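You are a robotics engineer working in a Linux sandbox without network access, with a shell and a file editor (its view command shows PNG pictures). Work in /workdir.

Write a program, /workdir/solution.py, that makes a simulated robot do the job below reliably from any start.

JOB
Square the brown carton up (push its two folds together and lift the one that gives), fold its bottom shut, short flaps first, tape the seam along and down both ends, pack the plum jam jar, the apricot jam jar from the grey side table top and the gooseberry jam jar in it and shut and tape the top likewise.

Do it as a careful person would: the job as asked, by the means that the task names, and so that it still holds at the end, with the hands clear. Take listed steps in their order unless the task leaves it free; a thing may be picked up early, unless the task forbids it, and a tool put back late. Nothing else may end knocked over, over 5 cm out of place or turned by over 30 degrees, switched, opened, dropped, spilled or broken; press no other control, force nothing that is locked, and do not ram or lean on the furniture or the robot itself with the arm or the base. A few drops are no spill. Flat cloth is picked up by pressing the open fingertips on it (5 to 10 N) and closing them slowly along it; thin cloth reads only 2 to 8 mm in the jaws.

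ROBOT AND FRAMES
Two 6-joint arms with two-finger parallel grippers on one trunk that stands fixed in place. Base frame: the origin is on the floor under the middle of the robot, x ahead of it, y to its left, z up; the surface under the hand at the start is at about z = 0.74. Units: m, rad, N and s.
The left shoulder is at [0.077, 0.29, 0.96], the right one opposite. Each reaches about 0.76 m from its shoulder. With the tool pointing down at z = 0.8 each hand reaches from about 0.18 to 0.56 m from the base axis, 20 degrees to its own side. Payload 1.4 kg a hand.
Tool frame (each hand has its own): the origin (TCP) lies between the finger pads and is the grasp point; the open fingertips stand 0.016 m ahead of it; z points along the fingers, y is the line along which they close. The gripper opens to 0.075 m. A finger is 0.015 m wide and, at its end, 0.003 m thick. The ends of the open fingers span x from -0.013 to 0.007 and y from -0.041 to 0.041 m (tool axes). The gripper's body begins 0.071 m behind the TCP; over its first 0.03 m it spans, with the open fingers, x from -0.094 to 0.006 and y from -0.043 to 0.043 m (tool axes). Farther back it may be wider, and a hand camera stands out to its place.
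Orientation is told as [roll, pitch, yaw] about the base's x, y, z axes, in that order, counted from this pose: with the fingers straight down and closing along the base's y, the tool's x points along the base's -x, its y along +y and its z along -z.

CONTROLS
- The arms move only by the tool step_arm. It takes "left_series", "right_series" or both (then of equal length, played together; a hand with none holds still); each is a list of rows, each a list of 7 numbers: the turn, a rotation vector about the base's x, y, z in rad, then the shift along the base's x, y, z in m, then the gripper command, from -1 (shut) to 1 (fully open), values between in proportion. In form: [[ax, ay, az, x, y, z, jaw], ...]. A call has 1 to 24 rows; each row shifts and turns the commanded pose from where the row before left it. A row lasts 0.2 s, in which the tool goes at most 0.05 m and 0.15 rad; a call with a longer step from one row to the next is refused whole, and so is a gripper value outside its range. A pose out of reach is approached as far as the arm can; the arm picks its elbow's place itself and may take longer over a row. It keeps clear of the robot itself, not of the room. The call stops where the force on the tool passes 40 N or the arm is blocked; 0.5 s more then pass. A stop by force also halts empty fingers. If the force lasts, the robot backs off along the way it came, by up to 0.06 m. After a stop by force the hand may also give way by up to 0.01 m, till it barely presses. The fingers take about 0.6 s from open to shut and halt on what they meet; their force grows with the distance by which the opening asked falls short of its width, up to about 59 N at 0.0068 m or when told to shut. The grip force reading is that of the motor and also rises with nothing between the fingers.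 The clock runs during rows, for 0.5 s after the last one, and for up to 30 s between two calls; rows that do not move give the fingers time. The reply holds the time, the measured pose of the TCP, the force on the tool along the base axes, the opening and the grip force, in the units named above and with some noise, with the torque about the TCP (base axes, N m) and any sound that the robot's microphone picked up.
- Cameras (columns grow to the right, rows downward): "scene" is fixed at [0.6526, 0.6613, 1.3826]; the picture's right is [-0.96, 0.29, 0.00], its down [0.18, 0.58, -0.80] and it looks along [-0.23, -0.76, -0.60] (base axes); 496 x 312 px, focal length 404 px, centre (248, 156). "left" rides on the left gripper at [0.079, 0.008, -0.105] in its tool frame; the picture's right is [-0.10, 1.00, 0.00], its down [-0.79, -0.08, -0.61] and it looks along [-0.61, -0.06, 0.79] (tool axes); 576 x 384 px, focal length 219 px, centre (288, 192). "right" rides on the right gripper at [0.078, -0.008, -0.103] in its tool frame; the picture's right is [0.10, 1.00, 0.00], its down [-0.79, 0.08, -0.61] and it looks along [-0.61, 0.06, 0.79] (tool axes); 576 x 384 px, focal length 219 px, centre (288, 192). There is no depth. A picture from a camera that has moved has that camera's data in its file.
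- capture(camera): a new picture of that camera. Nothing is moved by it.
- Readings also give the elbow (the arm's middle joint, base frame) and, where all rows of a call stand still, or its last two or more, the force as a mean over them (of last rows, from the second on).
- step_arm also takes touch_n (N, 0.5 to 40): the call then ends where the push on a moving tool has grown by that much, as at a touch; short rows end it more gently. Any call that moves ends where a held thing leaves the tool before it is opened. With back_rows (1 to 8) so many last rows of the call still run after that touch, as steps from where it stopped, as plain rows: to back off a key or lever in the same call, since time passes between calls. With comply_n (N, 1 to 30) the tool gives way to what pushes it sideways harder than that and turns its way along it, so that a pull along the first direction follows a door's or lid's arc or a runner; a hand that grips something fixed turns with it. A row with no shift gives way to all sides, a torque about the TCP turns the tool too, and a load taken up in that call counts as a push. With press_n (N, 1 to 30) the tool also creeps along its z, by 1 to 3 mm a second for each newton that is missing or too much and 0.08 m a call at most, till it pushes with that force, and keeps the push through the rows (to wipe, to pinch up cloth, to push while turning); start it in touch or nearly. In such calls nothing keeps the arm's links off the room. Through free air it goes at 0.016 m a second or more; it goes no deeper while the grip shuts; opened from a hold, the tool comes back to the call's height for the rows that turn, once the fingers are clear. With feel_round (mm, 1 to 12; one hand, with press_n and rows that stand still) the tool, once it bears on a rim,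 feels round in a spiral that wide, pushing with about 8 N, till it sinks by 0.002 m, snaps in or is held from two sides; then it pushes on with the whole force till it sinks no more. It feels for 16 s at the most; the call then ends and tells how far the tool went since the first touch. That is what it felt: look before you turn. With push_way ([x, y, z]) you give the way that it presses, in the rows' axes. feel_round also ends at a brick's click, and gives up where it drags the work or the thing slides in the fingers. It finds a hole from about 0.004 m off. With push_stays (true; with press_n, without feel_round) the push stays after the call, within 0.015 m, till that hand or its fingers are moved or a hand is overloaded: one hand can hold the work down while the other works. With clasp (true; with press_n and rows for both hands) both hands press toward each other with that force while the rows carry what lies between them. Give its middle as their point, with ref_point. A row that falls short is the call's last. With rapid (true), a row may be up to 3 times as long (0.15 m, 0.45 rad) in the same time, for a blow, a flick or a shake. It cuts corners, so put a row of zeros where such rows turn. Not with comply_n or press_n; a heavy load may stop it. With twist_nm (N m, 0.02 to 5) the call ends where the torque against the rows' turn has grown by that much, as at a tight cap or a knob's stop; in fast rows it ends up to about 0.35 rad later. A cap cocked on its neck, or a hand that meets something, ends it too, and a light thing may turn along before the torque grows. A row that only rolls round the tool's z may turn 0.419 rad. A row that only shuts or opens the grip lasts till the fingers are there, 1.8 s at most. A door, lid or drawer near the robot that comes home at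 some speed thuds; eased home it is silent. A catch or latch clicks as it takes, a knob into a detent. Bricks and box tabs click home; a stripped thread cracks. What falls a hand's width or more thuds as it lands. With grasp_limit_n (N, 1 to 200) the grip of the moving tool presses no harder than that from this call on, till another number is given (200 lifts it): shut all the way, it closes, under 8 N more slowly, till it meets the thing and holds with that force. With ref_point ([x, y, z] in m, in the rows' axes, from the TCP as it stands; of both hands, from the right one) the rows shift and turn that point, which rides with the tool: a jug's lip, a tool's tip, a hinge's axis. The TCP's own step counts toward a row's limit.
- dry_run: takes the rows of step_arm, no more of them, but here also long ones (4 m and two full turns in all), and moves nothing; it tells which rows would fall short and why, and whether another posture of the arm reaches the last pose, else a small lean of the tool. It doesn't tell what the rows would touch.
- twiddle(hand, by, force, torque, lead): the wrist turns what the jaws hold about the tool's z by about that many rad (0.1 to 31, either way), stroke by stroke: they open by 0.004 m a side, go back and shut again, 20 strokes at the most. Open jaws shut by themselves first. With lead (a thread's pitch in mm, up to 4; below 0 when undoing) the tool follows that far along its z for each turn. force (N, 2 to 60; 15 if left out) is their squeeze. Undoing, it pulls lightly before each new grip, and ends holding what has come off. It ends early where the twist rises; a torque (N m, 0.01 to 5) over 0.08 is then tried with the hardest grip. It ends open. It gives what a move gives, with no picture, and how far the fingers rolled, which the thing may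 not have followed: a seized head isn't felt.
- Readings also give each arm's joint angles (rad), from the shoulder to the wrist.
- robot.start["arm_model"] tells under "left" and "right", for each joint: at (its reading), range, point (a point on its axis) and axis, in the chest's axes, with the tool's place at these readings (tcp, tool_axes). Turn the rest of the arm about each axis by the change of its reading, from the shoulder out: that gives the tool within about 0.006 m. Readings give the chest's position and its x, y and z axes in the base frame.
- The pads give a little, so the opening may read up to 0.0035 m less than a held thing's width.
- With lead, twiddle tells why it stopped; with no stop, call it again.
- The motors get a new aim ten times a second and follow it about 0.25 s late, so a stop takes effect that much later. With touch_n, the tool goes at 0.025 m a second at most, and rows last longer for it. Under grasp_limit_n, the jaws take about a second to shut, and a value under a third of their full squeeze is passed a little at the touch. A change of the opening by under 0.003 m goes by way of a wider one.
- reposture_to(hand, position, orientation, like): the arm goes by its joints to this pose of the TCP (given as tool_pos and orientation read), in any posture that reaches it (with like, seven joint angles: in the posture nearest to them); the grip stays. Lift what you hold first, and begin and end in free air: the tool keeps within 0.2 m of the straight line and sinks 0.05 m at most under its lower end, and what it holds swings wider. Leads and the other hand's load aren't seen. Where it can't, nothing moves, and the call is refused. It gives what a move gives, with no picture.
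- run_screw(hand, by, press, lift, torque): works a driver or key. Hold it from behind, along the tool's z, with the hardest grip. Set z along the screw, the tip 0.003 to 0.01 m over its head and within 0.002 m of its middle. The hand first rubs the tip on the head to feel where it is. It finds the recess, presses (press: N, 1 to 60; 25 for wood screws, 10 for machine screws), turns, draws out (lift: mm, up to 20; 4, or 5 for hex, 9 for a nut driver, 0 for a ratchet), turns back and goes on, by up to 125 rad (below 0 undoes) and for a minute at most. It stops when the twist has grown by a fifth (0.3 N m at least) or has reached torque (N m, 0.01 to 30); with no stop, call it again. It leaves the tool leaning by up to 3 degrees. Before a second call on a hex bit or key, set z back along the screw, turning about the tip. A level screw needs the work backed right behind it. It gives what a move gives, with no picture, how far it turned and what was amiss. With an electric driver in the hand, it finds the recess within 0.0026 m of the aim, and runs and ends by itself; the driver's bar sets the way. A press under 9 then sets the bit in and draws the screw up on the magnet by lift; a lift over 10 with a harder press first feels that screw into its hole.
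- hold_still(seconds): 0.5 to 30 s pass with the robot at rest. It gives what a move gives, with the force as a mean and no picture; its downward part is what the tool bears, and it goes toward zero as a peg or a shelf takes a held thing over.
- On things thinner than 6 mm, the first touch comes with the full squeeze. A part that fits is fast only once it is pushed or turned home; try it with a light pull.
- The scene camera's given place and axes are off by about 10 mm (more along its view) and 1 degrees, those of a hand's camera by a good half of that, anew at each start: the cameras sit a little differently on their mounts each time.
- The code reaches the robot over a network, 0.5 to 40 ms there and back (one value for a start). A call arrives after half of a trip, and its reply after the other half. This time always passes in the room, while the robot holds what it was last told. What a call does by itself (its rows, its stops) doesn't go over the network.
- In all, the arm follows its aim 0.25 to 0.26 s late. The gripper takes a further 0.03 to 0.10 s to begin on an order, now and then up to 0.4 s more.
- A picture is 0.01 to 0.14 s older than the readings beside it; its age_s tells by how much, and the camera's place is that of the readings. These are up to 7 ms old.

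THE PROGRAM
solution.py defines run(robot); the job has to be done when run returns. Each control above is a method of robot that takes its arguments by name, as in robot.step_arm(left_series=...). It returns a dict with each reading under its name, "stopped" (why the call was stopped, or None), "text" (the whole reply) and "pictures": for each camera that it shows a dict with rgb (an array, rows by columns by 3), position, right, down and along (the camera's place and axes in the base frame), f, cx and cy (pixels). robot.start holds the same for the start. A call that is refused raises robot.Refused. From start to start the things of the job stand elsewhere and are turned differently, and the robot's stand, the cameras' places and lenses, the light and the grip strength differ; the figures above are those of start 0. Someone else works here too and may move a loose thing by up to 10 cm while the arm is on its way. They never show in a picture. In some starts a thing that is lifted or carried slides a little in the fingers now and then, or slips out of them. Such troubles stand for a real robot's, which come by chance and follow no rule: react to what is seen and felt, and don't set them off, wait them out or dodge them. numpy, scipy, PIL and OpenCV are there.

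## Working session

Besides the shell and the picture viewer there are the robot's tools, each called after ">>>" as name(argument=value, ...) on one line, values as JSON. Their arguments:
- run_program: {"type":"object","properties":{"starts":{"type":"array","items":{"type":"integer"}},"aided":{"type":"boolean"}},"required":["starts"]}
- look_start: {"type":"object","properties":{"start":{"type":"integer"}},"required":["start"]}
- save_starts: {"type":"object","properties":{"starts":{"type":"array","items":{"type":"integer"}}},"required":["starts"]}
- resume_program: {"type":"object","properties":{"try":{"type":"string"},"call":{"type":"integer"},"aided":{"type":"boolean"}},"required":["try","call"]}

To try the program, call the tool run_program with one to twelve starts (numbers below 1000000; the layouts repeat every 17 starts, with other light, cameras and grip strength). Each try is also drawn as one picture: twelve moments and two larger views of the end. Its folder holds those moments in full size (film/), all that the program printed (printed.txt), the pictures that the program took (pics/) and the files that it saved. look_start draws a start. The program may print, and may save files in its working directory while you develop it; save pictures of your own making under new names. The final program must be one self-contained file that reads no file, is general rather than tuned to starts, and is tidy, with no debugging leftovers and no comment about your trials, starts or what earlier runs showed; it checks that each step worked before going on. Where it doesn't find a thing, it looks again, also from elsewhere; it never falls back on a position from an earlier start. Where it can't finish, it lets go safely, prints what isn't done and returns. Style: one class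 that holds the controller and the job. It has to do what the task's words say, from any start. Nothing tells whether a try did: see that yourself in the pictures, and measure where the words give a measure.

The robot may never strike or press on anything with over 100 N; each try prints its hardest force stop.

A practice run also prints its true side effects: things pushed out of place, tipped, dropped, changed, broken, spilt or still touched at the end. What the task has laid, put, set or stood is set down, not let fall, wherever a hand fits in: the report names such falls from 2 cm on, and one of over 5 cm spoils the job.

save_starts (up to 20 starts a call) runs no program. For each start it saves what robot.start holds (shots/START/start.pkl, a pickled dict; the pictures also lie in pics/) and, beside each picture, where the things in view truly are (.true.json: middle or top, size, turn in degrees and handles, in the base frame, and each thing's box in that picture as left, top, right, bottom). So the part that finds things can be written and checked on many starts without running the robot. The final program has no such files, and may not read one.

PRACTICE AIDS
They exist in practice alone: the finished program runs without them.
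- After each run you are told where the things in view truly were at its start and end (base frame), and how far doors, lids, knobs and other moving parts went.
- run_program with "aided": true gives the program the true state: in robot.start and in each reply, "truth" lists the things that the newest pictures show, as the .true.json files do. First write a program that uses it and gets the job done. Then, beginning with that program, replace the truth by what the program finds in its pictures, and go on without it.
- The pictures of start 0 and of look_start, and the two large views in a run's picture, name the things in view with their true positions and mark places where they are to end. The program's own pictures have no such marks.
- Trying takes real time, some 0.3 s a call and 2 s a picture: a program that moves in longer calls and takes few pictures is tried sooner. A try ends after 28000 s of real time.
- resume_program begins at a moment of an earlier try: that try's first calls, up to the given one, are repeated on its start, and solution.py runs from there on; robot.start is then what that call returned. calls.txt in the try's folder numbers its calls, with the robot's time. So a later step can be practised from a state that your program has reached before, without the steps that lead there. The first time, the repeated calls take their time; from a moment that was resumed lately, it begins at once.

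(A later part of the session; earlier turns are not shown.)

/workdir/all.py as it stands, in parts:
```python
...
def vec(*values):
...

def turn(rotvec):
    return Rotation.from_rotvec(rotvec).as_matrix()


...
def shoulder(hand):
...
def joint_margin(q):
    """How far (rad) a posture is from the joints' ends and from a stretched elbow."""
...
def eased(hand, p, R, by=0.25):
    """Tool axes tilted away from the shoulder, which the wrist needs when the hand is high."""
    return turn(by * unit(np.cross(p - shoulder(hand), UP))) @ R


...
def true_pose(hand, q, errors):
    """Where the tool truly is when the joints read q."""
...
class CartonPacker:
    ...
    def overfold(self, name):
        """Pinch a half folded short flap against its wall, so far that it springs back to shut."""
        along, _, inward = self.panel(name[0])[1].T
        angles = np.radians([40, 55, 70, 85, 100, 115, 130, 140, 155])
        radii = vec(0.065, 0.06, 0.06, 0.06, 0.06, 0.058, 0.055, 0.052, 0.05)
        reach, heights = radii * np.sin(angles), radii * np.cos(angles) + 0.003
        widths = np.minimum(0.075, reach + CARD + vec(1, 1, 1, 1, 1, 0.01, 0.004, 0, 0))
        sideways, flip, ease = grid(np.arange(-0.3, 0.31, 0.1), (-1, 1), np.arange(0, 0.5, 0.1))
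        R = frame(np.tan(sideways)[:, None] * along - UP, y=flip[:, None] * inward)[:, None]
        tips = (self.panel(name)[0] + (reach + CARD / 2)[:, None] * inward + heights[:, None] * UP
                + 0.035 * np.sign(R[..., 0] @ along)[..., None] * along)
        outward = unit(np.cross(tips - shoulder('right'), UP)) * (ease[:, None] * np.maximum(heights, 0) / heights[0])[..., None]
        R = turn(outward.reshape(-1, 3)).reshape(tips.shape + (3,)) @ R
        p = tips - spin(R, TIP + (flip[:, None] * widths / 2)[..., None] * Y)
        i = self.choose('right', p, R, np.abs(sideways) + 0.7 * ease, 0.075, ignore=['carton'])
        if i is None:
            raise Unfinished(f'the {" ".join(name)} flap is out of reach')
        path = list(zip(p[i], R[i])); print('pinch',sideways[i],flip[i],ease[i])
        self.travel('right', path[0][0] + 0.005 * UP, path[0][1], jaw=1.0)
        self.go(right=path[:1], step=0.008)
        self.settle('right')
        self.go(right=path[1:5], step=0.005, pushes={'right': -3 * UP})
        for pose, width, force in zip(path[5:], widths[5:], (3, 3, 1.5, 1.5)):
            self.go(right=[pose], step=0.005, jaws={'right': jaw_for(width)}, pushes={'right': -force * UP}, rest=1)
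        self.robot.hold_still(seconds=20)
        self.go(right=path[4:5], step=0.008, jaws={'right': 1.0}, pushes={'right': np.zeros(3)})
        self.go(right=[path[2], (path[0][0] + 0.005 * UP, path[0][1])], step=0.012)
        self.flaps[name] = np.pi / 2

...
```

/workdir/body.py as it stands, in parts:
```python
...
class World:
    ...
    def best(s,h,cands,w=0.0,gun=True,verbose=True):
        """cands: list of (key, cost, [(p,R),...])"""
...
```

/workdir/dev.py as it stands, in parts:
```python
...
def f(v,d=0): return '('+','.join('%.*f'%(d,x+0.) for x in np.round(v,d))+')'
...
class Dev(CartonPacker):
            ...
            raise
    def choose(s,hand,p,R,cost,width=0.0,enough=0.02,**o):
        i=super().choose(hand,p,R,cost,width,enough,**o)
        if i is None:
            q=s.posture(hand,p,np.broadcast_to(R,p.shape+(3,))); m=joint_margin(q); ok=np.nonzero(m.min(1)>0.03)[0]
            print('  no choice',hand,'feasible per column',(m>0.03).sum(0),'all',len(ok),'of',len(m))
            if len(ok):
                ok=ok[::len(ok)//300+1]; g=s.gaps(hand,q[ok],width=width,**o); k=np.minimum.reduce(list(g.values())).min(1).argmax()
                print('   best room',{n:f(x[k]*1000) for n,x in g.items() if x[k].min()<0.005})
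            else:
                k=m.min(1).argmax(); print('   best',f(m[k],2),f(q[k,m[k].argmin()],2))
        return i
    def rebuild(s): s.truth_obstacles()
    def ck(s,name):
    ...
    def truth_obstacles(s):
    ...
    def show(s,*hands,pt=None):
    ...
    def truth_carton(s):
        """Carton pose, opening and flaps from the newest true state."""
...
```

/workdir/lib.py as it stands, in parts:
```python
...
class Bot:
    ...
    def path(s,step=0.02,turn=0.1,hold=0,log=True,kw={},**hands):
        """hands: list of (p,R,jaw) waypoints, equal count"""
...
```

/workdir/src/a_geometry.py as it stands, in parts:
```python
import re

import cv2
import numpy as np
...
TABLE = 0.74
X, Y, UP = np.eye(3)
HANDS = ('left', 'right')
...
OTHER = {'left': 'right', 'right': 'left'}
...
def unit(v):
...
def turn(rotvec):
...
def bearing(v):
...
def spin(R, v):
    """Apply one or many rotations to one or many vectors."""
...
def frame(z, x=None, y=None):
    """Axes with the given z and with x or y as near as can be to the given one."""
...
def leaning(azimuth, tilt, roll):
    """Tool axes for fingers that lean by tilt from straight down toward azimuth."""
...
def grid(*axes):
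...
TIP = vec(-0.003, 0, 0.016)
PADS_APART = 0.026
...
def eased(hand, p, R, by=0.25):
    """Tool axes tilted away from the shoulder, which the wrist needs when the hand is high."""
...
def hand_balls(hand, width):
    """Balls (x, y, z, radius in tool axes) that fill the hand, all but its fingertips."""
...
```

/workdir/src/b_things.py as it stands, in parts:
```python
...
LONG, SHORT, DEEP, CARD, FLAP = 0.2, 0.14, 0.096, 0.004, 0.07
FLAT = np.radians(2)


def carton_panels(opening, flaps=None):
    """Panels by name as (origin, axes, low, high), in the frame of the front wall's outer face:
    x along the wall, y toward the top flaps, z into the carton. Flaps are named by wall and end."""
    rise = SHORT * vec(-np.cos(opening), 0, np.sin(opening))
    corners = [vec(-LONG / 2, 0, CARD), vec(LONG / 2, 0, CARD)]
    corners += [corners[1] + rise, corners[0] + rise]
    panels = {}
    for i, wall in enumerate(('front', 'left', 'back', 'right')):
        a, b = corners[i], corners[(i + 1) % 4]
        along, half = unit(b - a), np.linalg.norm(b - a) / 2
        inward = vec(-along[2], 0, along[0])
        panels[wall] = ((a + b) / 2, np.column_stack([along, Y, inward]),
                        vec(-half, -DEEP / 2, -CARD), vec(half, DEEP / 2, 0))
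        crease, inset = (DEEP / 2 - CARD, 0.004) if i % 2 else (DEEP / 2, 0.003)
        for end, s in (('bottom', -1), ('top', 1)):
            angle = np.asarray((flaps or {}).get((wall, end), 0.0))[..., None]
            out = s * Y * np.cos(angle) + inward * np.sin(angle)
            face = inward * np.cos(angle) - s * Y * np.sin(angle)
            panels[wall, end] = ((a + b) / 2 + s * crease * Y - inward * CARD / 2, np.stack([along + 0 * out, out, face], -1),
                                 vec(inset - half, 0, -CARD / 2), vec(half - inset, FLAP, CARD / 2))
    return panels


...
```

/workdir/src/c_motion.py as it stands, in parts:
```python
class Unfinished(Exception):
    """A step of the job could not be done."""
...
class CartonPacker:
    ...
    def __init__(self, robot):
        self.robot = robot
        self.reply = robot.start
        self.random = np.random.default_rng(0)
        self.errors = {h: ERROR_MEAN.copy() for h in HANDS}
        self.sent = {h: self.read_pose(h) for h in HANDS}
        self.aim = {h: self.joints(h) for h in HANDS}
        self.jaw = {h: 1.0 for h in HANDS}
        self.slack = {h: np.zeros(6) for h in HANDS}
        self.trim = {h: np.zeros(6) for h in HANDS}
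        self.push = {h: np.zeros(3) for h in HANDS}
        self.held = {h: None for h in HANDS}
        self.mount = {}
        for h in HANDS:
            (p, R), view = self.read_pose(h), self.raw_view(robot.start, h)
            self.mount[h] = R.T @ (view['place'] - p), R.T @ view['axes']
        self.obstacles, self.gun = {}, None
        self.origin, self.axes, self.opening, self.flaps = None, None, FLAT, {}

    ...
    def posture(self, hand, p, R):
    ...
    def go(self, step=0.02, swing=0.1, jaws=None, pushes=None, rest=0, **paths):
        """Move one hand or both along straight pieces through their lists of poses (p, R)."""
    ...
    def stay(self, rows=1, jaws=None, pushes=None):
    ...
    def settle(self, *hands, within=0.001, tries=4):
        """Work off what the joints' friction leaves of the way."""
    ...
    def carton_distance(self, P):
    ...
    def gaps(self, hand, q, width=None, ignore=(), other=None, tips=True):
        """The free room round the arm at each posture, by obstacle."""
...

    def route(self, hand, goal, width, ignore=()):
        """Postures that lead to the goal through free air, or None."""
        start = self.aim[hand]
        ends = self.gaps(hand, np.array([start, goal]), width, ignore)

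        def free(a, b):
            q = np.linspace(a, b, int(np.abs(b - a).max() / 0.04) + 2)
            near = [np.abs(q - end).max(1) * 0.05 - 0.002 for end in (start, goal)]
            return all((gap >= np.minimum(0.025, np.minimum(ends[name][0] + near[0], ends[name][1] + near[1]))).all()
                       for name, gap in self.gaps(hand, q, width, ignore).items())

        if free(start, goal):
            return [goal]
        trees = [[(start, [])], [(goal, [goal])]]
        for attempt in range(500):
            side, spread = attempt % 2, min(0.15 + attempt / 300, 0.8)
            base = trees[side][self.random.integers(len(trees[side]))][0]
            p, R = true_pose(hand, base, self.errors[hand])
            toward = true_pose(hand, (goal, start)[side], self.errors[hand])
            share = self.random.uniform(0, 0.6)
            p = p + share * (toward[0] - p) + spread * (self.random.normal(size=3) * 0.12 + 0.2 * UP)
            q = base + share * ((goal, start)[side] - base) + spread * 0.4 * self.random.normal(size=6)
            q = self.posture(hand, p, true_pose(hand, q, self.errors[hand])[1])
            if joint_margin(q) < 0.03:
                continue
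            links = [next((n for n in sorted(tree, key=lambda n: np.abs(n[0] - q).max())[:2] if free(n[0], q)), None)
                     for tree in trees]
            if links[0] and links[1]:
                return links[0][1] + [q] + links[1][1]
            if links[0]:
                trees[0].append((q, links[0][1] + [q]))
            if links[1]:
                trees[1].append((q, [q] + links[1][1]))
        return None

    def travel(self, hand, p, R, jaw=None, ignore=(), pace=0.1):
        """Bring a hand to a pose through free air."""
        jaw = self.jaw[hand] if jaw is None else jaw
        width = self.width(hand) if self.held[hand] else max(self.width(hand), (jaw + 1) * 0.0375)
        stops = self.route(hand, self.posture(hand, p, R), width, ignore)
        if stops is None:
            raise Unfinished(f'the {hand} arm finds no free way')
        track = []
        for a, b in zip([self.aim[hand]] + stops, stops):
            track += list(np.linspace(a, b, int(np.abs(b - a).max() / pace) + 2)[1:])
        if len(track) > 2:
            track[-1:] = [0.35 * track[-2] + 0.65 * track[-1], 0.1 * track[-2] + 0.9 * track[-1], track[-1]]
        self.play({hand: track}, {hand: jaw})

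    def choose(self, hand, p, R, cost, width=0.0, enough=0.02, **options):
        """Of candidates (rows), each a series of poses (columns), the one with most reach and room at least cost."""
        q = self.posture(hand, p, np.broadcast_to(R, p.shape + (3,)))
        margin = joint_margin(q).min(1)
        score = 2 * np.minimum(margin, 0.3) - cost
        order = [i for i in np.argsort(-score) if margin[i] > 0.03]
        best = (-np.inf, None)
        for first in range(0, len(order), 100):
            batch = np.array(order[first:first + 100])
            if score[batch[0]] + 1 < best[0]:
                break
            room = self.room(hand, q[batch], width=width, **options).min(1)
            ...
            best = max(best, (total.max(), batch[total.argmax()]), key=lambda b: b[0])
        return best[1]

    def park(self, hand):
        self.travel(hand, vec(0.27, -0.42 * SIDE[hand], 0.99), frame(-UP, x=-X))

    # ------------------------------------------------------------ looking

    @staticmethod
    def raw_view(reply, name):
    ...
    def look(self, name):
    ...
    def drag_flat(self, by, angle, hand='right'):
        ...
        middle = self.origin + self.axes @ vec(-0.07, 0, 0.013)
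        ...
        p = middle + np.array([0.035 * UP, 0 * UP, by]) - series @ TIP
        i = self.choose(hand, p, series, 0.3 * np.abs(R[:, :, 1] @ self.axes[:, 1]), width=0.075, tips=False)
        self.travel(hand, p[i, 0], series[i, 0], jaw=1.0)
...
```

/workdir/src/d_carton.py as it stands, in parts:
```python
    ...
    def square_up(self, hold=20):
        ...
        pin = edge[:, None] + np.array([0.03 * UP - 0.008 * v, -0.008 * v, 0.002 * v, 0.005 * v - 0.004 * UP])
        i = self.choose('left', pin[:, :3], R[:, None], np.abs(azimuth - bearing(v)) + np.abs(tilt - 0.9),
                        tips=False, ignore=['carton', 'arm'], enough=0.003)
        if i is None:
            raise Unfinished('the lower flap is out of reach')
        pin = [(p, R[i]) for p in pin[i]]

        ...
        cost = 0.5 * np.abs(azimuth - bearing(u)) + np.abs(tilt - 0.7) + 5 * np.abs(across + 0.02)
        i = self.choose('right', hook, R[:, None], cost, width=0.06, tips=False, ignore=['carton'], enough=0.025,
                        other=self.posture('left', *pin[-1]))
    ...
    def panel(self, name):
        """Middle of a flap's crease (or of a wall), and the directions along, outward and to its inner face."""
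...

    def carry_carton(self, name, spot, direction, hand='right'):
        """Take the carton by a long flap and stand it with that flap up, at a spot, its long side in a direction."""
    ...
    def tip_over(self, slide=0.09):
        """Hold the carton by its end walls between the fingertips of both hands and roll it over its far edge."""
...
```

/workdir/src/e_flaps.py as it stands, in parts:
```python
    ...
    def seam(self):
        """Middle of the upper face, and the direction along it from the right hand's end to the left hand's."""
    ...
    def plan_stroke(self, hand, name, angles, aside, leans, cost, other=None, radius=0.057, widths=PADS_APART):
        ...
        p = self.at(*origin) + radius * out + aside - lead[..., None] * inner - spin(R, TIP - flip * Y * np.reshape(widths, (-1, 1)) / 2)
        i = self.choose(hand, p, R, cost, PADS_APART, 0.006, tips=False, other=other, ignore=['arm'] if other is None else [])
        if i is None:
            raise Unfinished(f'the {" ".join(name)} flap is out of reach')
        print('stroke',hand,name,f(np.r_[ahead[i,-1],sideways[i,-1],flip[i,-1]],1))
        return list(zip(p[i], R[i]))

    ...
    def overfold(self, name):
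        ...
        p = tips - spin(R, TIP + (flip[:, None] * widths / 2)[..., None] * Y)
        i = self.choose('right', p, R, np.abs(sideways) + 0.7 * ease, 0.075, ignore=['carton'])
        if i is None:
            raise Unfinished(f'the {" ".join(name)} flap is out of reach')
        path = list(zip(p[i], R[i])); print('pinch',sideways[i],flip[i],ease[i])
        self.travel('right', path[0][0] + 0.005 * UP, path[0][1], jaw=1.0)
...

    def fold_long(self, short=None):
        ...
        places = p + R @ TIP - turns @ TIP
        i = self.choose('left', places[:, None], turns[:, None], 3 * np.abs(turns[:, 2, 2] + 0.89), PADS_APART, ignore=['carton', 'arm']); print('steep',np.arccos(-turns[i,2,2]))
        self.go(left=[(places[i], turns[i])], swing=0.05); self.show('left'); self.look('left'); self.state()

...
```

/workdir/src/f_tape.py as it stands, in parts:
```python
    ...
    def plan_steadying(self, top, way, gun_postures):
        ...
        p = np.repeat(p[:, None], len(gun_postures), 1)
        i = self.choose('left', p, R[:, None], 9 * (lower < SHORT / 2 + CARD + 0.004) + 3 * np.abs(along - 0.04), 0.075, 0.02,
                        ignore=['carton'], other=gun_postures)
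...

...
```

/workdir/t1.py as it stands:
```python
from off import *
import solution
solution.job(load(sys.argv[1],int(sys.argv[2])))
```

View /workdir/v/m.png

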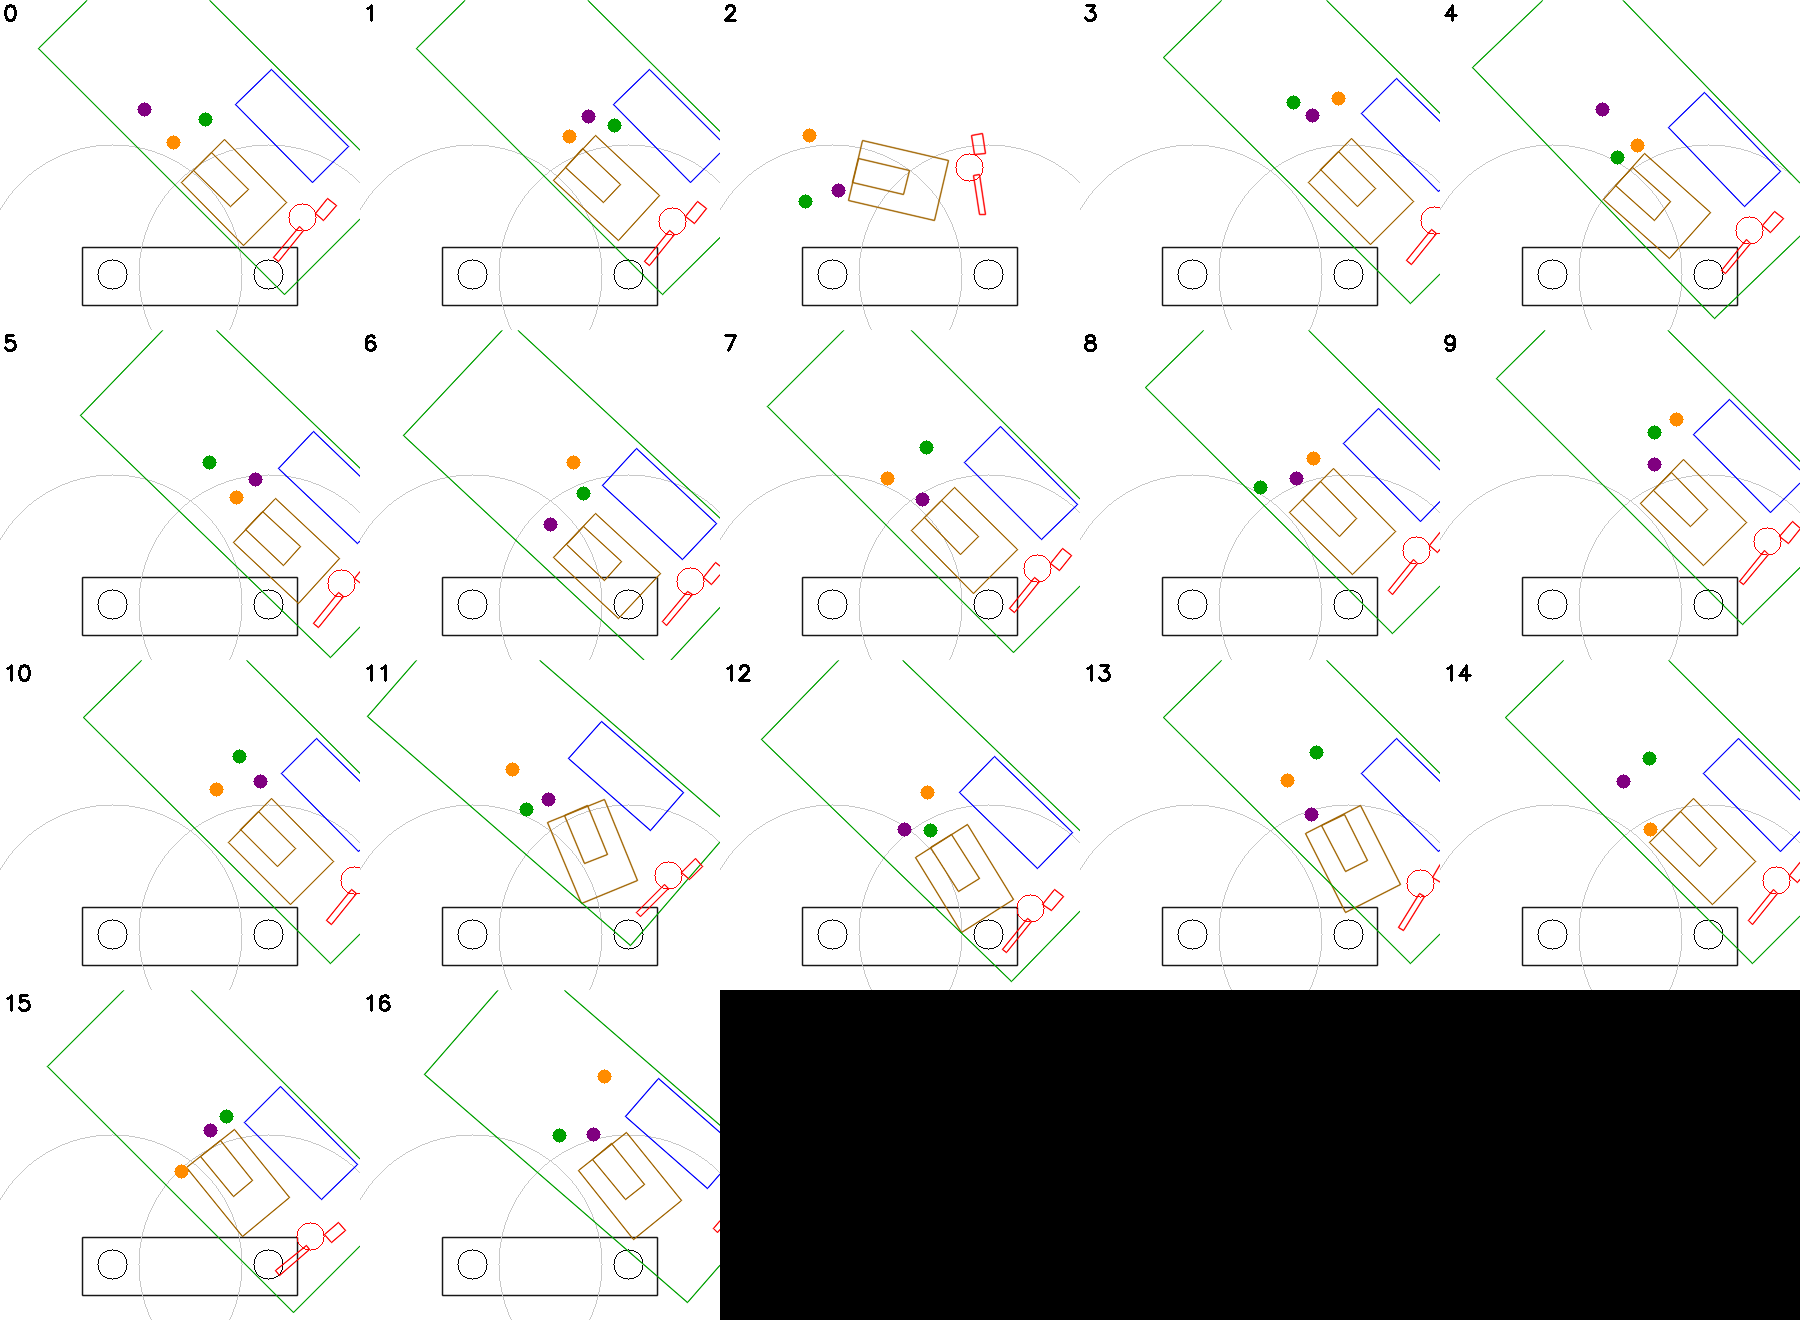

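```bash
cd /workdir; cat > solution.py <<'E'
import sys; sys.path.insert(0,'/workdir')
from dev import *
def job(s):
    s.truth_obstacles(); s.look('scene'); s.truth_carton()
    s.tip_over(); s.park('right'); s.park('left'); s.look('scene'); s.truth_carton(); s.ck('tipped')
    name=max([('front','top'),('back','top')],key=lambda n:s.panel(n)[0][2])
    s.carry_carton(name,vec(0.47,-0.08),np.radians(150)); s.park('right'); s.look('scene'); s.truth_carton(); s.ck('flipped')
def run(robot): job(Dev(robot))
E
python3 t1.py 054 345
```

```text
tip left (-0.74,-0.40,-0.54) (-0.17,0.89,-0.42)
  no choice right feasible per column [ 2 11  8  7  4  4  1  1  0] all 0 of 1020
   best (-0.36,-0.36,-0.36,-0.36,-0.36,-0.36,-0.36,-0.36,-0.36) (0.36,1.39,0.23,1.79,1.34,0.10)Traceback (most recent call last):
  File "/workdir/t1.py", line 3, in <module>
    solution.job(load(sys.argv[1],int(sys.argv[2])))
    ~~~~~~~~~~~~^^^^^^^^^^^^^^^^^^^^^^^^^^^^^^^^^^^^
  File "/workdir/solution.py", line 5, in job
    s.tip_over(); s.park('right'); s.park('left'); s.look('scene'); s.truth_carton(); s.ck('tipped')
    ~~~~~~~~~~^^
  File "/workdir/all.py", line 863, in tip_over
    raise Unfinished('the end walls are out of reach')
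dev.Unfinished: the end walls are out of reach
```

```bash
cd /workdir; mkdir -p bak; cp -r src bak/src_2100; python3 - <<'E'
import re
def sub(fn,a,b,n=1):
    s=open(fn).read(); assert s.count(a)>=1,(fn,a); open(fn,'w').write(s.replace(a,b) if n==0 else s.replace(a,b,n))
c='src/c_motion.py'
sub(c,'''    def choose(self, hand, p, R, cost, width=0.0, enough=0.02, **options):
        """Of candidates (rows), each a series of poses (columns), the one with most reach and room at least cost."""
''','''    def best(self, hand, p, R, cost, width=0.0, enough=0.02, **options):
        """Of candidates (rows), each a series of poses (columns), the one with most reach and room at least cost:
        its score and its number, which is None if there is none."""
''')
sub(c,'''        return best[1]
''','''        return best

    def choose(self, what, *candidates, **options):
        i = self.best(*candidates, **options)[1]
        if i is None:
            raise Unfinished(f'{what} is out of reach')
        return i
''')
sub(c,"i = self.choose(hand, p, series,","i = self.choose('the flat carton', hand, p, series,")
sub(c,"self.obstacles, self.gun = {}, None","self.obstacles, self.gun, self.jars, self.table = {}, None, {}, None")
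d='src/d_carton.py'
sub(d,"self.choose('left', pin","self.choose('the lower flap', 'left', pin")
sub(d,"""        if i is None:
            raise Unfinished('the lower flap is out of reach')
""","")
sub(d,"self.choose('right', hook","self.choose('the free fold', 'right', hook")
sub(d,"""        if i is None:
            raise Unfinished('the free fold is out of reach')
""","")
e='src/e_flaps.py'
sub(e,"""        i = self.choose(hand, p, R, cost, PADS_APART, 0.006, tips=False, other=other, ignore=['arm'] if other is None else [])
        if i is None:
            raise Unfinished(f'the {" ".join(name)} flap is out of reach')
""","""        i = self.choose(f'the {" ".join(name)} flap', hand, p, R, cost, PADS_APART, 0.006, tips=False, other=other,
                        ignore=['arm'] if other is None else [])
""")
sub(e,"""        i = self.choose('right', p, R, np.abs(sideways) + 0.7 * ease, 0.075, ignore=['carton'])
        if i is None:
            raise Unfinished(f'the {" ".join(name)} flap is out of reach')
""","""        i = self.choose(f'the {" ".join(name)} flap', 'right', p, R, np.abs(sideways) + 0.7 * ease, 0.075, ignore=['carton'])
""")
sub(e,"self.choose('left', places[:, None]","self.choose('the seam', 'left', places[:, None]")
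t='src/f_tape.py'
sub(t,"self.choose('left', p,","self.choose('the far flap, beside the gun,', 'left', p,")
sub(t,"""        if i is None:
            raise Unfinished('the left hand cannot steady the carton beside the gun')
""","")
s=open(d).read()
s=s[:s.index("    def carry_carton")]+'''    def corners(self):
        panels = carton_panels(self.opening, self.flaps).values()
        local = np.vstack([origin + np.transpose(grid(*zip(low, high))) @ axes.T for origin, axes, low, high in panels])
        return self.origin + local @ self.axes.T

    def flap_grips(self, hand, name):
        """Poses at which the fingers can pinch a flap by its edge, and their costs."""
        crease, axes = self.panel(name)
        along, out, inner = axes.T
        askew, flip, aside = (a[:, None] for a in grid(np.arange(-0.9, 0.91, 0.1), (-1, 1), (-0.03, 0, 0.03)))
        p, R = crease + 0.055 * out + aside * along, frame(np.tan(askew) * along - out, y=flip * inner)
        shape = hand_balls(hand, 0.056)
        free = (self.carton_distance(p[:, None] + shape[:, :3] @ np.swapaxes(R, 1, 2)) - shape[:, 3]).min(1) > 0.003
        return p[free], R[free], (0.5 * np.abs(askew) + 3 * np.abs(aside))[free, 0]

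    def carry_carton(self, end, spot, direction):
        """Take the carton by a flap of one end and stand it with that end up, at a spot, its long side in a direction."""
        middle, corners = self.middle(), self.corners()
        out = self.axes[:, 1] * (1 if end == 'top' else -1)
        rise = np.arccos(np.clip(out[2], -1, 1)) * unit(np.cross(out, UP))
        risen = vec(0, 0.25, 0.5, 0.75, 1, 1, 1)[:, None]
        lift = vec(0, 0.012, 0.025, 0.03, 0.03, 0.02, 0) * (1 if out[2] < 0.7 else 0.5)
        nearest = (direction - bearing(turn(rise) @ self.axes[:, 0]) + np.pi / 2) % np.pi - np.pi / 2
        plans = []
        for yaw, moved in product((nearest, nearest - np.sign(nearest) * np.pi), (vec(0, 0, 0, 0.2, 0.6, 1, 1), vec(0, 0.1, 0.4, 0.7, 0.9, 1, 1))):
            M = turn(moved[:, None] * yaw * UP) @ turn(risen * rise)
            swung = (corners - middle) @ np.swapaxes(M, 1, 2)
            centres = middle + moved[:, None] * (vec(*spot[:2], 0) - middle)
            centres[:, 2] = TABLE + lift - swung[..., 2].min(1)
            squeeze = min([0.015] + [distance(centres[1:, None] + swung[1:]).min() for distance in self.obstacles.values()])
            for hand, wall in product(HANDS, WALLS):
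                p, R, cost = self.flap_grips(hand, (wall, end))
                places, turns = centres + spin(M, p[:, None] - middle), M @ R[:, None]
                ends = places[:, [0, -1]] - 0.042 * turns[:, [0, -1], :, 2]
                backed = eased(hand, ends, turns[:, [0, -1]])
                places = np.concatenate([ends[:, :1], places, ends[:, 1:]], 1)
                turns = np.concatenate([backed[:, :1], turns, backed[:, 1:]], 1)
                score, i = self.best(hand, places, turns, cost + 0.2 * abs(yaw) + 0.4 * (wall in WALLS[1::2]) - 30 * squeeze, 0.05,
                                     ignore=['carton', 'arm'])
                if i is not None:
                    plans.append((score, hand, list(zip(places[i], turns[i])), M[-1], centres[-1], (wall, yaw, moved[2], cost[i], squeeze)))
        if not plans:
            raise Unfinished('no flap to carry the carton by is in reach')
        score, hand, path, M, centre, why = max(plans, key=lambda plan: plan[0]); print('carry',hand,'%.2f'%score,why[0],f(np.array(why[1:]),3))
        self.park(OTHER[hand])
        self.travel(hand, *path[0], jaw=0.5)
        self.go(**{hand: path[1:2]}, step=0.01)
        self.stay(6, jaws={hand: -1.0})
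        self.go(**{hand: path[2:-2]}, step=0.012, swing=0.06)
        self.go(**{hand: path[-2:-1]}, step=0.005)
        self.stay(5, jaws={hand: 0.5})
        self.go(**{hand: path[-1:]}, step=0.01)
        self.origin, self.axes = centre + M @ (self.origin - middle), M @ self.axes

    def tip_over(self):
        """Lift one end of the carton between two fingertips on its long walls, so that it swings onto the other end
        with its open side toward the robot."""
        top, way = self.seam()
        across, spot, half = np.cross(way, UP), vec(*top[:2], TABLE), LONG / 2 + CARD
        angles = np.radians([0, 12, 25, 40, 60, 75, 91])[:, None]
        early = np.minimum(angles / np.radians(60), 1)
        arm = turn(angles * across * np.sign(np.cross(across, way)[2])) @ (0.185 * way + 0.105 * UP)
        edges = np.where(early < 1, 0.081 - (arm @ way)[:, None], 0.081) * way
        M = turn(early * np.clip(2.95 - bearing(way) % (2 * np.pi), 0, 0.6) * UP)
        pivots, toward = spot + spin(M, edges + arm), {'left': -M @ across, 'right': M @ across}
        paths, other, stages = {}, None, np.r_[0, :len(angles), -1]
        for hand in HANDS:
            R = leaning(*grid(np.arange(-np.pi, np.pi, 0.2), np.arange(0.5, 1.5, 0.15), np.arange(-np.pi, np.pi, np.pi / 6)))
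            R = R[R[:, :, 2] @ toward[hand][0] > 0.45]
            shape = hand_balls(hand, 0)
            R = R[(((shape[:, :3] - TIP) @ np.swapaxes(R, 1, 2)) @ toward[hand][0] + shape[:, 3]).max(1) < 0]
            off = SHORT / 2 + CARD + 0.008 * np.abs(R[:, None, :, 0] @ across) + np.r_[0.025, 0 * angles[:, 0], 0.025]
            turns = M[stages] @ R[:, None]
            p = pivots[stages] - off[..., None] * toward[hand][stages] - turns @ TIP
            i = self.choose('a long wall', hand, p, turns, np.abs(R[:, :, 2] @ toward[hand][0] - 0.75) + np.abs(R[:, :, 0] @ across),
                            ignore=['carton'] + ['arm'] * (other is None), other=other)
            paths[hand], other = list(zip(p[i], turns[i])), self.posture(hand, p[i], turns[i]); print('tip',hand,f(R[i,:,2]@np.column_stack([way,across,UP]),2),f(R[i,:,1]@np.column_stack([way,across,UP]),2))
        for hand in HANDS:
            self.travel(hand, *paths[hand][0], jaw=-1.0)
        self.go(**{h: paths[h][1:2] for h in HANDS}, step=0.006)
        self.settle(*HANDS, within=0.003, tries=2)
        self.stay(4, pushes={h: 4.5 * toward[h][0] for h in HANDS}); self.show(*HANDS)
        self.go(**{h: paths[h][2:6] for h in HANDS}, step=0.006, pushes={h: 4.5 * toward[h][-1] for h in HANDS}); self.show(*HANDS)
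        self.go(**{h: paths[h][6:-1] for h in HANDS}, step=0.006, rest=1); self.show(*HANDS)
        self.stay(2, pushes={h: np.zeros(3) for h in HANDS})
        self.go(**{h: paths[h][-1:] for h in HANDS}, step=0.008)
        tipped = M[-1] @ turn(np.pi / 2 * np.cross(way, UP))
        self.origin, self.axes = spot + M[-1] @ edges[-1] + tipped @ (self.origin - spot + half * way), tipped @ self.axes
'''
s=s.replace("turn(angles * across * np.sign(np.cross(across, way)[2]))","turn(angles * across)")
open(d,'w').write(s)
sub('src/a_geometry.py',"import re\n","import re\nfrom itertools import product\n")
sub('src/b_things.py',"FLAT = np.radians(2)\n","FLAT = np.radians(2)\nWALLS = ('front', 'left', 'back', 'right')\n")
sub('src/b_things.py',"enumerate(('front', 'left', 'back', 'right'))","enumerate(WALLS)")
sub('dev.py','''    def choose(s,hand,p,R,cost,width=0.0,enough=0.02,**o):
        i=super().choose(hand,p,R,cost,width,enough,**o)
        if i is None:''','''    def choose(s,what,hand,p,R,cost,width=0.0,enough=0.02,**o):
        sc,i=s.best(hand,p,R,cost,width,enough,**o)
        if i is None:''')
sub('dev.py','''        return i
''','''            raise Unfinished(what+' is out of reach')
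        return i
''')
E
python3 -c "
import numpy as np
w=np.array([-1.,0,0]);U=np.array([0,0,1.]);a=np.cross(w,U);print(a,np.cross(a,w))"
cat > solution.py <<'E'
import sys; sys.path.insert(0,'/workdir')
from dev import *
def job(s):
    s.truth_obstacles(); s.look('scene'); s.truth_carton()
    s.tip_over(); s.park('right'); s.park('left'); s.look('scene'); s.truth_carton(); s.ck('tipped')
    s.carry_carton('top',vec(0.47,-0.08),np.radians(150)); s.park('right'); s.look('scene'); s.truth_carton(); s.ck('flipped')
def run(robot): job(Dev(robot))
E
time python3 t1.py 054 345
```

```text
[ 0.  1. -0.] [0. 0. 1.]
tip left (-0.56,-0.69,-0.45) (-0.53,0.72,-0.45)
tip right (-0.21,0.79,-0.58) (0.35,0.62,0.70)Traceback (most recent call last):
  File "/workdir/t1.py", line 3, in <module>
    solution.job(load(sys.argv[1],int(sys.argv[2])))
    ~~~~~~~~~~~~^^^^^^^^^^^^^^^^^^^^^^^^^^^^^^^^^^^^
  File "/workdir/solution.py", line 6, in job
    s.carry_carton('top',vec(0.47,-0.08),np.radians(150)); s.park('right'); s.look('scene'); s.truth_carton(); s.ck('flipped')
    ~~~~~~~~~~~~~~^^^^^^^^^^^^^^^^^^^^^^^^^^^^^^^^^^^^^^^
  File "/workdir/all.py", line 842, in carry_carton
    ends = places[:, [0, -1]] - 0.042 * turns[:, [0, -1], :, 2]
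           ~~~~~~~~~~~~~~~~~~~^~~~~~~~~~~~~~~~~~~~~~~~~~~~~~~~~
ValueError: operands could not be broadcast together with shapes (85,2,3) (2,85,3) 

real	0m1.849s
user	0m1.733s
sys	0m0.168s
```

```bash
cd /workdir; sed -i 's/0.042 \* turns\[:, \[0, -1\], :, 2\]/0.042 * turns[:, [0, -1]][..., 2]/' src/d_carton.py; time python3 t1.py 054 345
```

```text
tip left (-0.56,-0.69,-0.45) (-0.53,0.72,-0.45)
tip right (-0.21,0.79,-0.58) (0.35,0.62,0.70)Traceback (most recent call last):
  File "/workdir/t1.py", line 3, in <module>
    solution.job(load(sys.argv[1],int(sys.argv[2])))
    ~~~~~~~~~~~~^^^^^^^^^^^^^^^^^^^^^^^^^^^^^^^^^^^^
  File "/workdir/solution.py", line 6, in job
    s.carry_carton('top',vec(0.47,-0.08),np.radians(150)); s.park('right'); s.look('scene'); s.truth_carton(); s.ck('flipped')
    ~~~~~~~~~~~~~~^^^^^^^^^^^^^^^^^^^^^^^^^^^^^^^^^^^^^^^
  File "/workdir/all.py", line 843, in carry_carton
    backed = eased(hand, ends, turns[:, [0, -1]])
  File "/workdir/all.py", line 136, in eased
    return turn(by * unit(np.cross(p - shoulder(hand), UP))) @ R
           ~~~~^^^^^^^^^^^^^^^^^^^^^^^^^^^^^^^^^^^^^^^^^^^^^
  File "/workdir/all.py", line 27, in turn
    return Rotation.from_rotvec(rotvec).as_matrix()
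           ~~~~~~~~~~~~~~~~~~~~^^^^^^^^
  File "scipy/spatial/transform/_rotation.pyx", line 1280, in scipy.spatial.transform._rotation.Rotation.from_rotvec
ValueError: Expected `rot_vec` to have shape (3,) or (N, 3), got (85, 2, 3)

real	0m1.705s
user	0m1.783s
sys	0m0.120s
```

```bash
cd /workdir; python3 - <<'E'
exec(open('/dev/stdin').read()) if 0 else None
open('ed.py','w').write('''def sub(fn,a,b,n=1):
    fn=fn if '.' in fn else __import__('glob').glob('/workdir/src/%s_*'%fn)[0]
    s=open(fn).read(); assert s.count(a)>=1,(fn,a); open(fn,'w').write(s.replace(a,b) if n==0 else s.replace(a,b,n))
def cut(fn,a,b,new):
    fn=fn if '.' in fn else __import__('glob').glob('/workdir/src/%s_*'%fn)[0]
    s=open(fn).read(); i=s.index(a); j=len(s) if b is None else s.index(b,i+1); open(fn,'w').write(s[:i]+new+s[j:])
''')
from ed import *
sub('a','''def turn(rotvec):
    return Rotation.from_rotvec(rotvec).as_matrix()''','''def turn(vector):
    return Rotation.from_rotvec(np.reshape(vector, (-1, 3))).as_matrix().reshape(np.shape(vector) + (3,))''')
sub('a','''    """Tool axes tilted away from the shoulder, which the wrist needs when the hand is high."""
    return turn(by * unit(np.cross(p - shoulder(hand), UP))) @ R''','''    """Upright tool axes tilted away from the shoulder, which the wrist needs when the hand is high."""
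    return turn(by * R[..., 2, 2:] ** 4 * unit(np.cross(p - shoulder(hand), UP))) @ R''')
sub('e',"turn(outward.reshape(-1, 3)).reshape(tips.shape + (3,)) @ R","turn(outward) @ R")
E
time python3 t1.py 054 345
```

```text
tip left (-0.56,-0.69,-0.45) (-0.53,0.72,-0.45)
tip right (-0.21,0.79,-0.58) (0.35,0.62,0.70)
carry right 0.26 front (-0.331,0.400,0.190,0.008)Traceback (most recent call last):
  File "/workdir/t1.py", line 3, in <module>
    solution.job(load(sys.argv[1],int(sys.argv[2])))
    ~~~~~~~~~~~~^^^^^^^^^^^^^^^^^^^^^^^^^^^^^^^^^^^^
  File "/workdir/solution.py", line 6, in job
    s.carry_carton('top',vec(0.47,-0.08),np.radians(150)); s.park('right'); s.look('scene'); s.truth_carton(); s.ck('flipped')
    ~~~~~~~~~~~~~~^^^^^^^^^^^^^^^^^^^^^^^^^^^^^^^^^^^^^^^
  File "/workdir/all.py", line 854, in carry_carton
    self.travel(hand, *path[0], jaw=0.5)
    ~~~~~~~~~~~^^^^^^^^^^^^^^^^^^^^^^^^^
  File "/workdir/all.py", line 579, in travel
    raise Unfinished(f'the {hand} arm finds no free way')
dev.Unfinished: the right arm finds no free way

real	0m5.335s
user	0m5.442s
sys	0m0.088s
```

```bash
cd /workdir; python3 - <<'E'
from ed import *
sub('dev.py','''    def rebuild(s)''','''    def route(s,hand,goal,width,ignore=()):
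        r=super().route(hand,goal,width,ignore)
        if r is None:
            for q in (s.aim[hand],goal): print('   no route',hand,f(true_pose(hand,q,s.errors[hand])[0],3),f(q,2),{n:int(g*1000) for n,g in s.gaps(hand,q,width,ignore).items() if g<0.04})
        return r
    def rebuild(s)''')
E
time python3 t1.py 054 345 2>&1 | grep "no route"
```

```text
   no route right (0.270,-0.420,0.990) (-0.42,0.05,1.73,1.31,1.57,-0.41) {}
   no route right (0.350,-0.134,0.827) (0.99,0.51,2.76,-1.28,2.70,0.49) {'table': 10, 'trunk': 5, 'gun': 31, 'carton': 24}
real	0m5.073s
user	0m5.217s
sys	0m0.056s
```

```bash
cd /workdir; python3 - <<'E'
from ed import *
cut('c',"    def route(self","    def travel(self",'''    def route(self, hand, goal, width, ignore=()):
        """Postures that lead to the goal through free air, or None. Two trees of ways grow till they meet."""
        start = self.aim[hand]
        ends = self.gaps(hand, np.array([start, goal]), width, ignore)

        def advance(a, b, wanted):
            q = np.linspace(a, b, int(np.abs(b - a).max() / 0.04) + 2)
            near = [np.abs(q - end).max(1) * 2 * wanted - 0.002 for end in (start, goal)]
            free = np.all([gap >= np.minimum(wanted, np.minimum(ends[name][0] + near[0], ends[name][1] + near[1]))
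                           for name, gap in self.gaps(hand, q, width, ignore).items()], 0)
            return b if free.all() else q[max(free.argmin() - 2, 0)]

        def grow(tree, target, wanted):
            way = min(tree, key=lambda way: np.abs(way[-1] - target).max())
            reached = advance(way[-1], target, wanted)
            if np.abs(reached - way[-1]).max() > 0.05:
                tree.append(way + [reached])
            return way + [reached]

        trees, target = [[[start]], [[goal]]], start
        for attempt in range(900):
            side, wanted, spread = attempt % 2, 0.025 if attempt < 200 else 0.012, self.random.uniform(0.1, 0.7)
            if attempt:
                base = trees[side][self.random.integers(len(trees[side]))][-1]
                target = base + self.random.uniform(0, 0.5) * ((goal, start)[side] - base)
                p = true_pose(hand, target, self.errors[hand])[0] + spread * (self.random.normal(size=3) * 0.12 + 0.2 * UP)
                target = self.posture(hand, p, true_pose(hand, target + 0.4 * spread * self.random.normal(size=6), self.errors[hand])[1])
                if joint_margin(target) < 0.03 or p[2] > 1.15:
                    continue
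            out = grow(trees[side], target, wanted)
            back = grow(trees[1 - side], out[-1], wanted)
            if back[-1] is out[-1]:
                way, stops = (out + back[-2::-1])[::1 - 2 * side], [0]
                while stops[-1] < len(way) - 1:
                    stops.append(next(k for k in range(len(way) - 1, stops[-1], -1)
                                      if k == stops[-1] + 1 or advance(way[stops[-1]], way[k], wanted) is way[k]))
                return [way[k] for k in stops[1:]]
        return None

''')
E
time python3 t1.py 054 345 2>&1
```

```text
tip left (-0.56,-0.69,-0.45) (-0.53,0.72,-0.45)
tip right (-0.21,0.79,-0.58) (0.35,0.62,0.70)
carry right 0.26 front (-0.331,0.400,0.190,0.008)
real	0m7.120s
user	0m7.212s
sys	0m0.096s
```

>>> resume_program(try="054_start2", call=345, aided=true)

```text
start 2: the program crashed; ended at 667 s after 14 calls; force stops 0; side effects: none; picture: runs/056_start2/film.png
truly, at the start (base frame, m): plum jam jar middle [0.383, 0.275, 0.771], turned 109.0 degrees; brown carton inside top [0.395, 0.121, 0.813], turned -103.0 degrees; apricot jam jar middle [0.593, 0.385, 0.771], turned 123.0 degrees; gooseberry jam jar middle [0.34, 0.402, 0.771], turned 23.0 degrees; brown carton back bottom flap middle [0.323, -0.006, 0.751], turned to 0.0 degrees (shut 90.0, open 0.0); brown carton right bottom flap middle [0.32, -0.036, 0.744], turned to -0.0 degrees (shut 90.0, open 0.0); brown carton back wall middle [0.404, -0.025, 0.751], turned to 178.0 degrees (shut 90.0, open 0.0); brown carton right wall middle [0.398, -0.055, 0.744], turned to 2.0 degrees (shut 90.0, open 0.0); brown carton front bottom flap middle [0.355, 0.13, 0.742], turned to 0.0 degrees (shut 90.0, open 0.0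); brown carton left bottom flap middle [0.365, 0.158, 0.748], turned to 0.0 degrees (shut 90.0, open 0.0); brown carton back top flap middle [0.486, -0.044, 0.751], turned to 0.0 degrees (shut 90.0, open 0.0); brown carton right top flap middle [0.475, -0.073, 0.744], turned to -0.0 degrees (shut 90.0, open 0.0); brown carton left wall middle [0.443, 0.14, 0.748], turned to 2.0 degrees (shut 90.0, open 0.0); brown carton front top flap middle [0.518, 0.092, 0.742], turned to 0.0 degrees (shut 90.0, open 0.0); brown carton left top flap middle [0.521, 0.122, 0.748], turned to 0.0 degrees (shut 90.0, open 0.0); red tape gun middle [0.439, -0.239, 0.769], turned 8.0 degrees
truly, at the end (base frame, m): brown carton middle [0.418, -0.149, 0.843], turned 87.0 degrees; plum jam jar middle [0.389, 0.307, 0.771], turned 109.0 degrees; apricot jam jar middle [0.593, 0.385, 0.771], turned 123.0 degrees; gooseberry jam jar middle [0.34, 0.402, 0.771], turned 23.0 degrees; red tape gun middle [0.373, -0.308, 0.769], turned -89.0 degrees; brown carton front top flap middle [0.335, -0.144, 0.843], turned to 1.1 degrees (shut 90.0, open 0.0); brown carton left top flap middle [0.342, -0.076, 0.945], turned to 1.1 degrees (shut 90.0, open 0.0); brown carton left wall middle [0.422, -0.08, 0.945], turned to 88.1 degrees (shut 90.0, open 0.0); dish cloth middle [0.07, 0.719, 0.915], its own corners [[0.038, 0.695, 0.901], [0.091, 0.643, 0.903], [0.173, 0.76, 0.901], [-0.041, 0.786, 0.901]], 39% lying open; brown carton front bottom flap middle [0.468, -0.115, 0.845], turned to 90.3 degrees (shut 90.0, open 0.0); brown carton left bottom flap middle [0.465, -0.082, 0.91], turned to 91.4 degrees (shut 90.0, open 0.0); brown carton right top flap middle [0.342, -0.07, 0.743], turned to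 1.3 degrees (shut 90.0, open 0.0); brown carton back bottom flap middle [0.472, -0.043, 0.843], turned to 90.2 degrees (shut 90.0, open 0.0); brown carton back top flap middle [0.342, -0.001, 0.844], turned to -0.5 degrees (shut 90.0, open 0.0)
truly, parts that move: brown carton back bottom flap turns from 90 (shut) to 0 (open) degrees: 0 at the start, 0 to 90.4 on the way, 90.2 at the end; brown carton right bottom flap turns from 90 (shut) to 0 (open) degrees: -0 at the start, -0 to 91.4 on the way, 90 at the end; brown carton back wall turns from 90 (shut) to 0 (open) degrees: 178 at the start, 91.9 to 178 on the way, 91.9 at the end; brown carton right wall turns from 90 (shut) to 0 (open) degrees: 2 at the start, 2 to 88.1 on the way, 88.1 at the end; brown carton front bottom flap turns from 90 (shut) to 0 (open) degrees: 0 at the start, 0 to 90.5 on the way, 90.3 at the end; brown carton left bottom flap turns from 90 (shut) to 0 (open) degrees: 0 at the start, 0 to 93.2 on the way, 91.4 at the end; brown carton back top flap turns from 90 (shut) to 0 (open) degrees: 0 at the start, -1.5 to 0 on the way, -0.5 at the end; brown carton right top flap turns from 90 (shut) to 0 (open) degrees: -0 at the start, -0 to 1.5 on the way, 1.3 at the end
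     truth 12 res 0.8 moved (0,0,0) (0.0,0.0,0.0) open 88.1 fb:90 rb:90 bb:90 lb:93
tip left (-0.56,-0.69,-0.45) (-0.53,0.72,-0.45)
tip right (-0.21,0.79,-0.58) (0.35,0.62,0.70)
[351] |l tip(79.7,14.5,145.7) e(0.9,0.7,-2.3) r0 F(0.8,-1.3,-3.4) w0.0 |r tip(79.9,10.6,0.0) e(1.1,-3.0,0.5) r0 F(-0.5,0.4,5.6) w0.0
[352] |l tip(97.5,-91.6,123.2) e(1.0,2.3,-1.4) r1 F(-0.4,-0.8,-3.6) w0.0 |r tip(58.9,-93.3,-20.1) e(0.3,0.8,-1.1) r0 F(1.2,0.1,4.8) w0.0
[353] |l tip(-10.9,-72.6,147.9) e(-1.3,-8.4,-4.7) r1 F(-1.5,0.7,-3.9) w0.0 |r tip(-52.4,-70.1,7.7) e(-4.9,-5.7,-1.2) r1 F(1.6,1.3,5.9) w0.0
     truth 10 res 1.0 moved (-85,7,-3) (2.0,-0.2,6.7) open 88.1 fb:90 rb:90 bb:90 lb:91
CK tipped call 359
Traceback (most recent call last):
  File "solution.py", line 7, in run
    def run(robot): job(Dev(robot))
                    ~~~^^^^^^^^^^^^
  File "solution.py", line 6, in job
    s.carry_carton('top',vec(0.47,-0.08),np.radians(150)); s.park('right'); s.look('scene'); s.truth_carton(); s.ck('flipped')
    ~~~~~~~~~~~~~~^^^^^^^^^^^^^^^^^^^^^^^^^^^^^^^^^^^^^^^
  File "/workdir/all.py", line 855, in carry_carton
    raise Unfinished('no flap to carry the carton by is in reach')
dev.Unfinished: no flap to carry the carton by is in reach
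```

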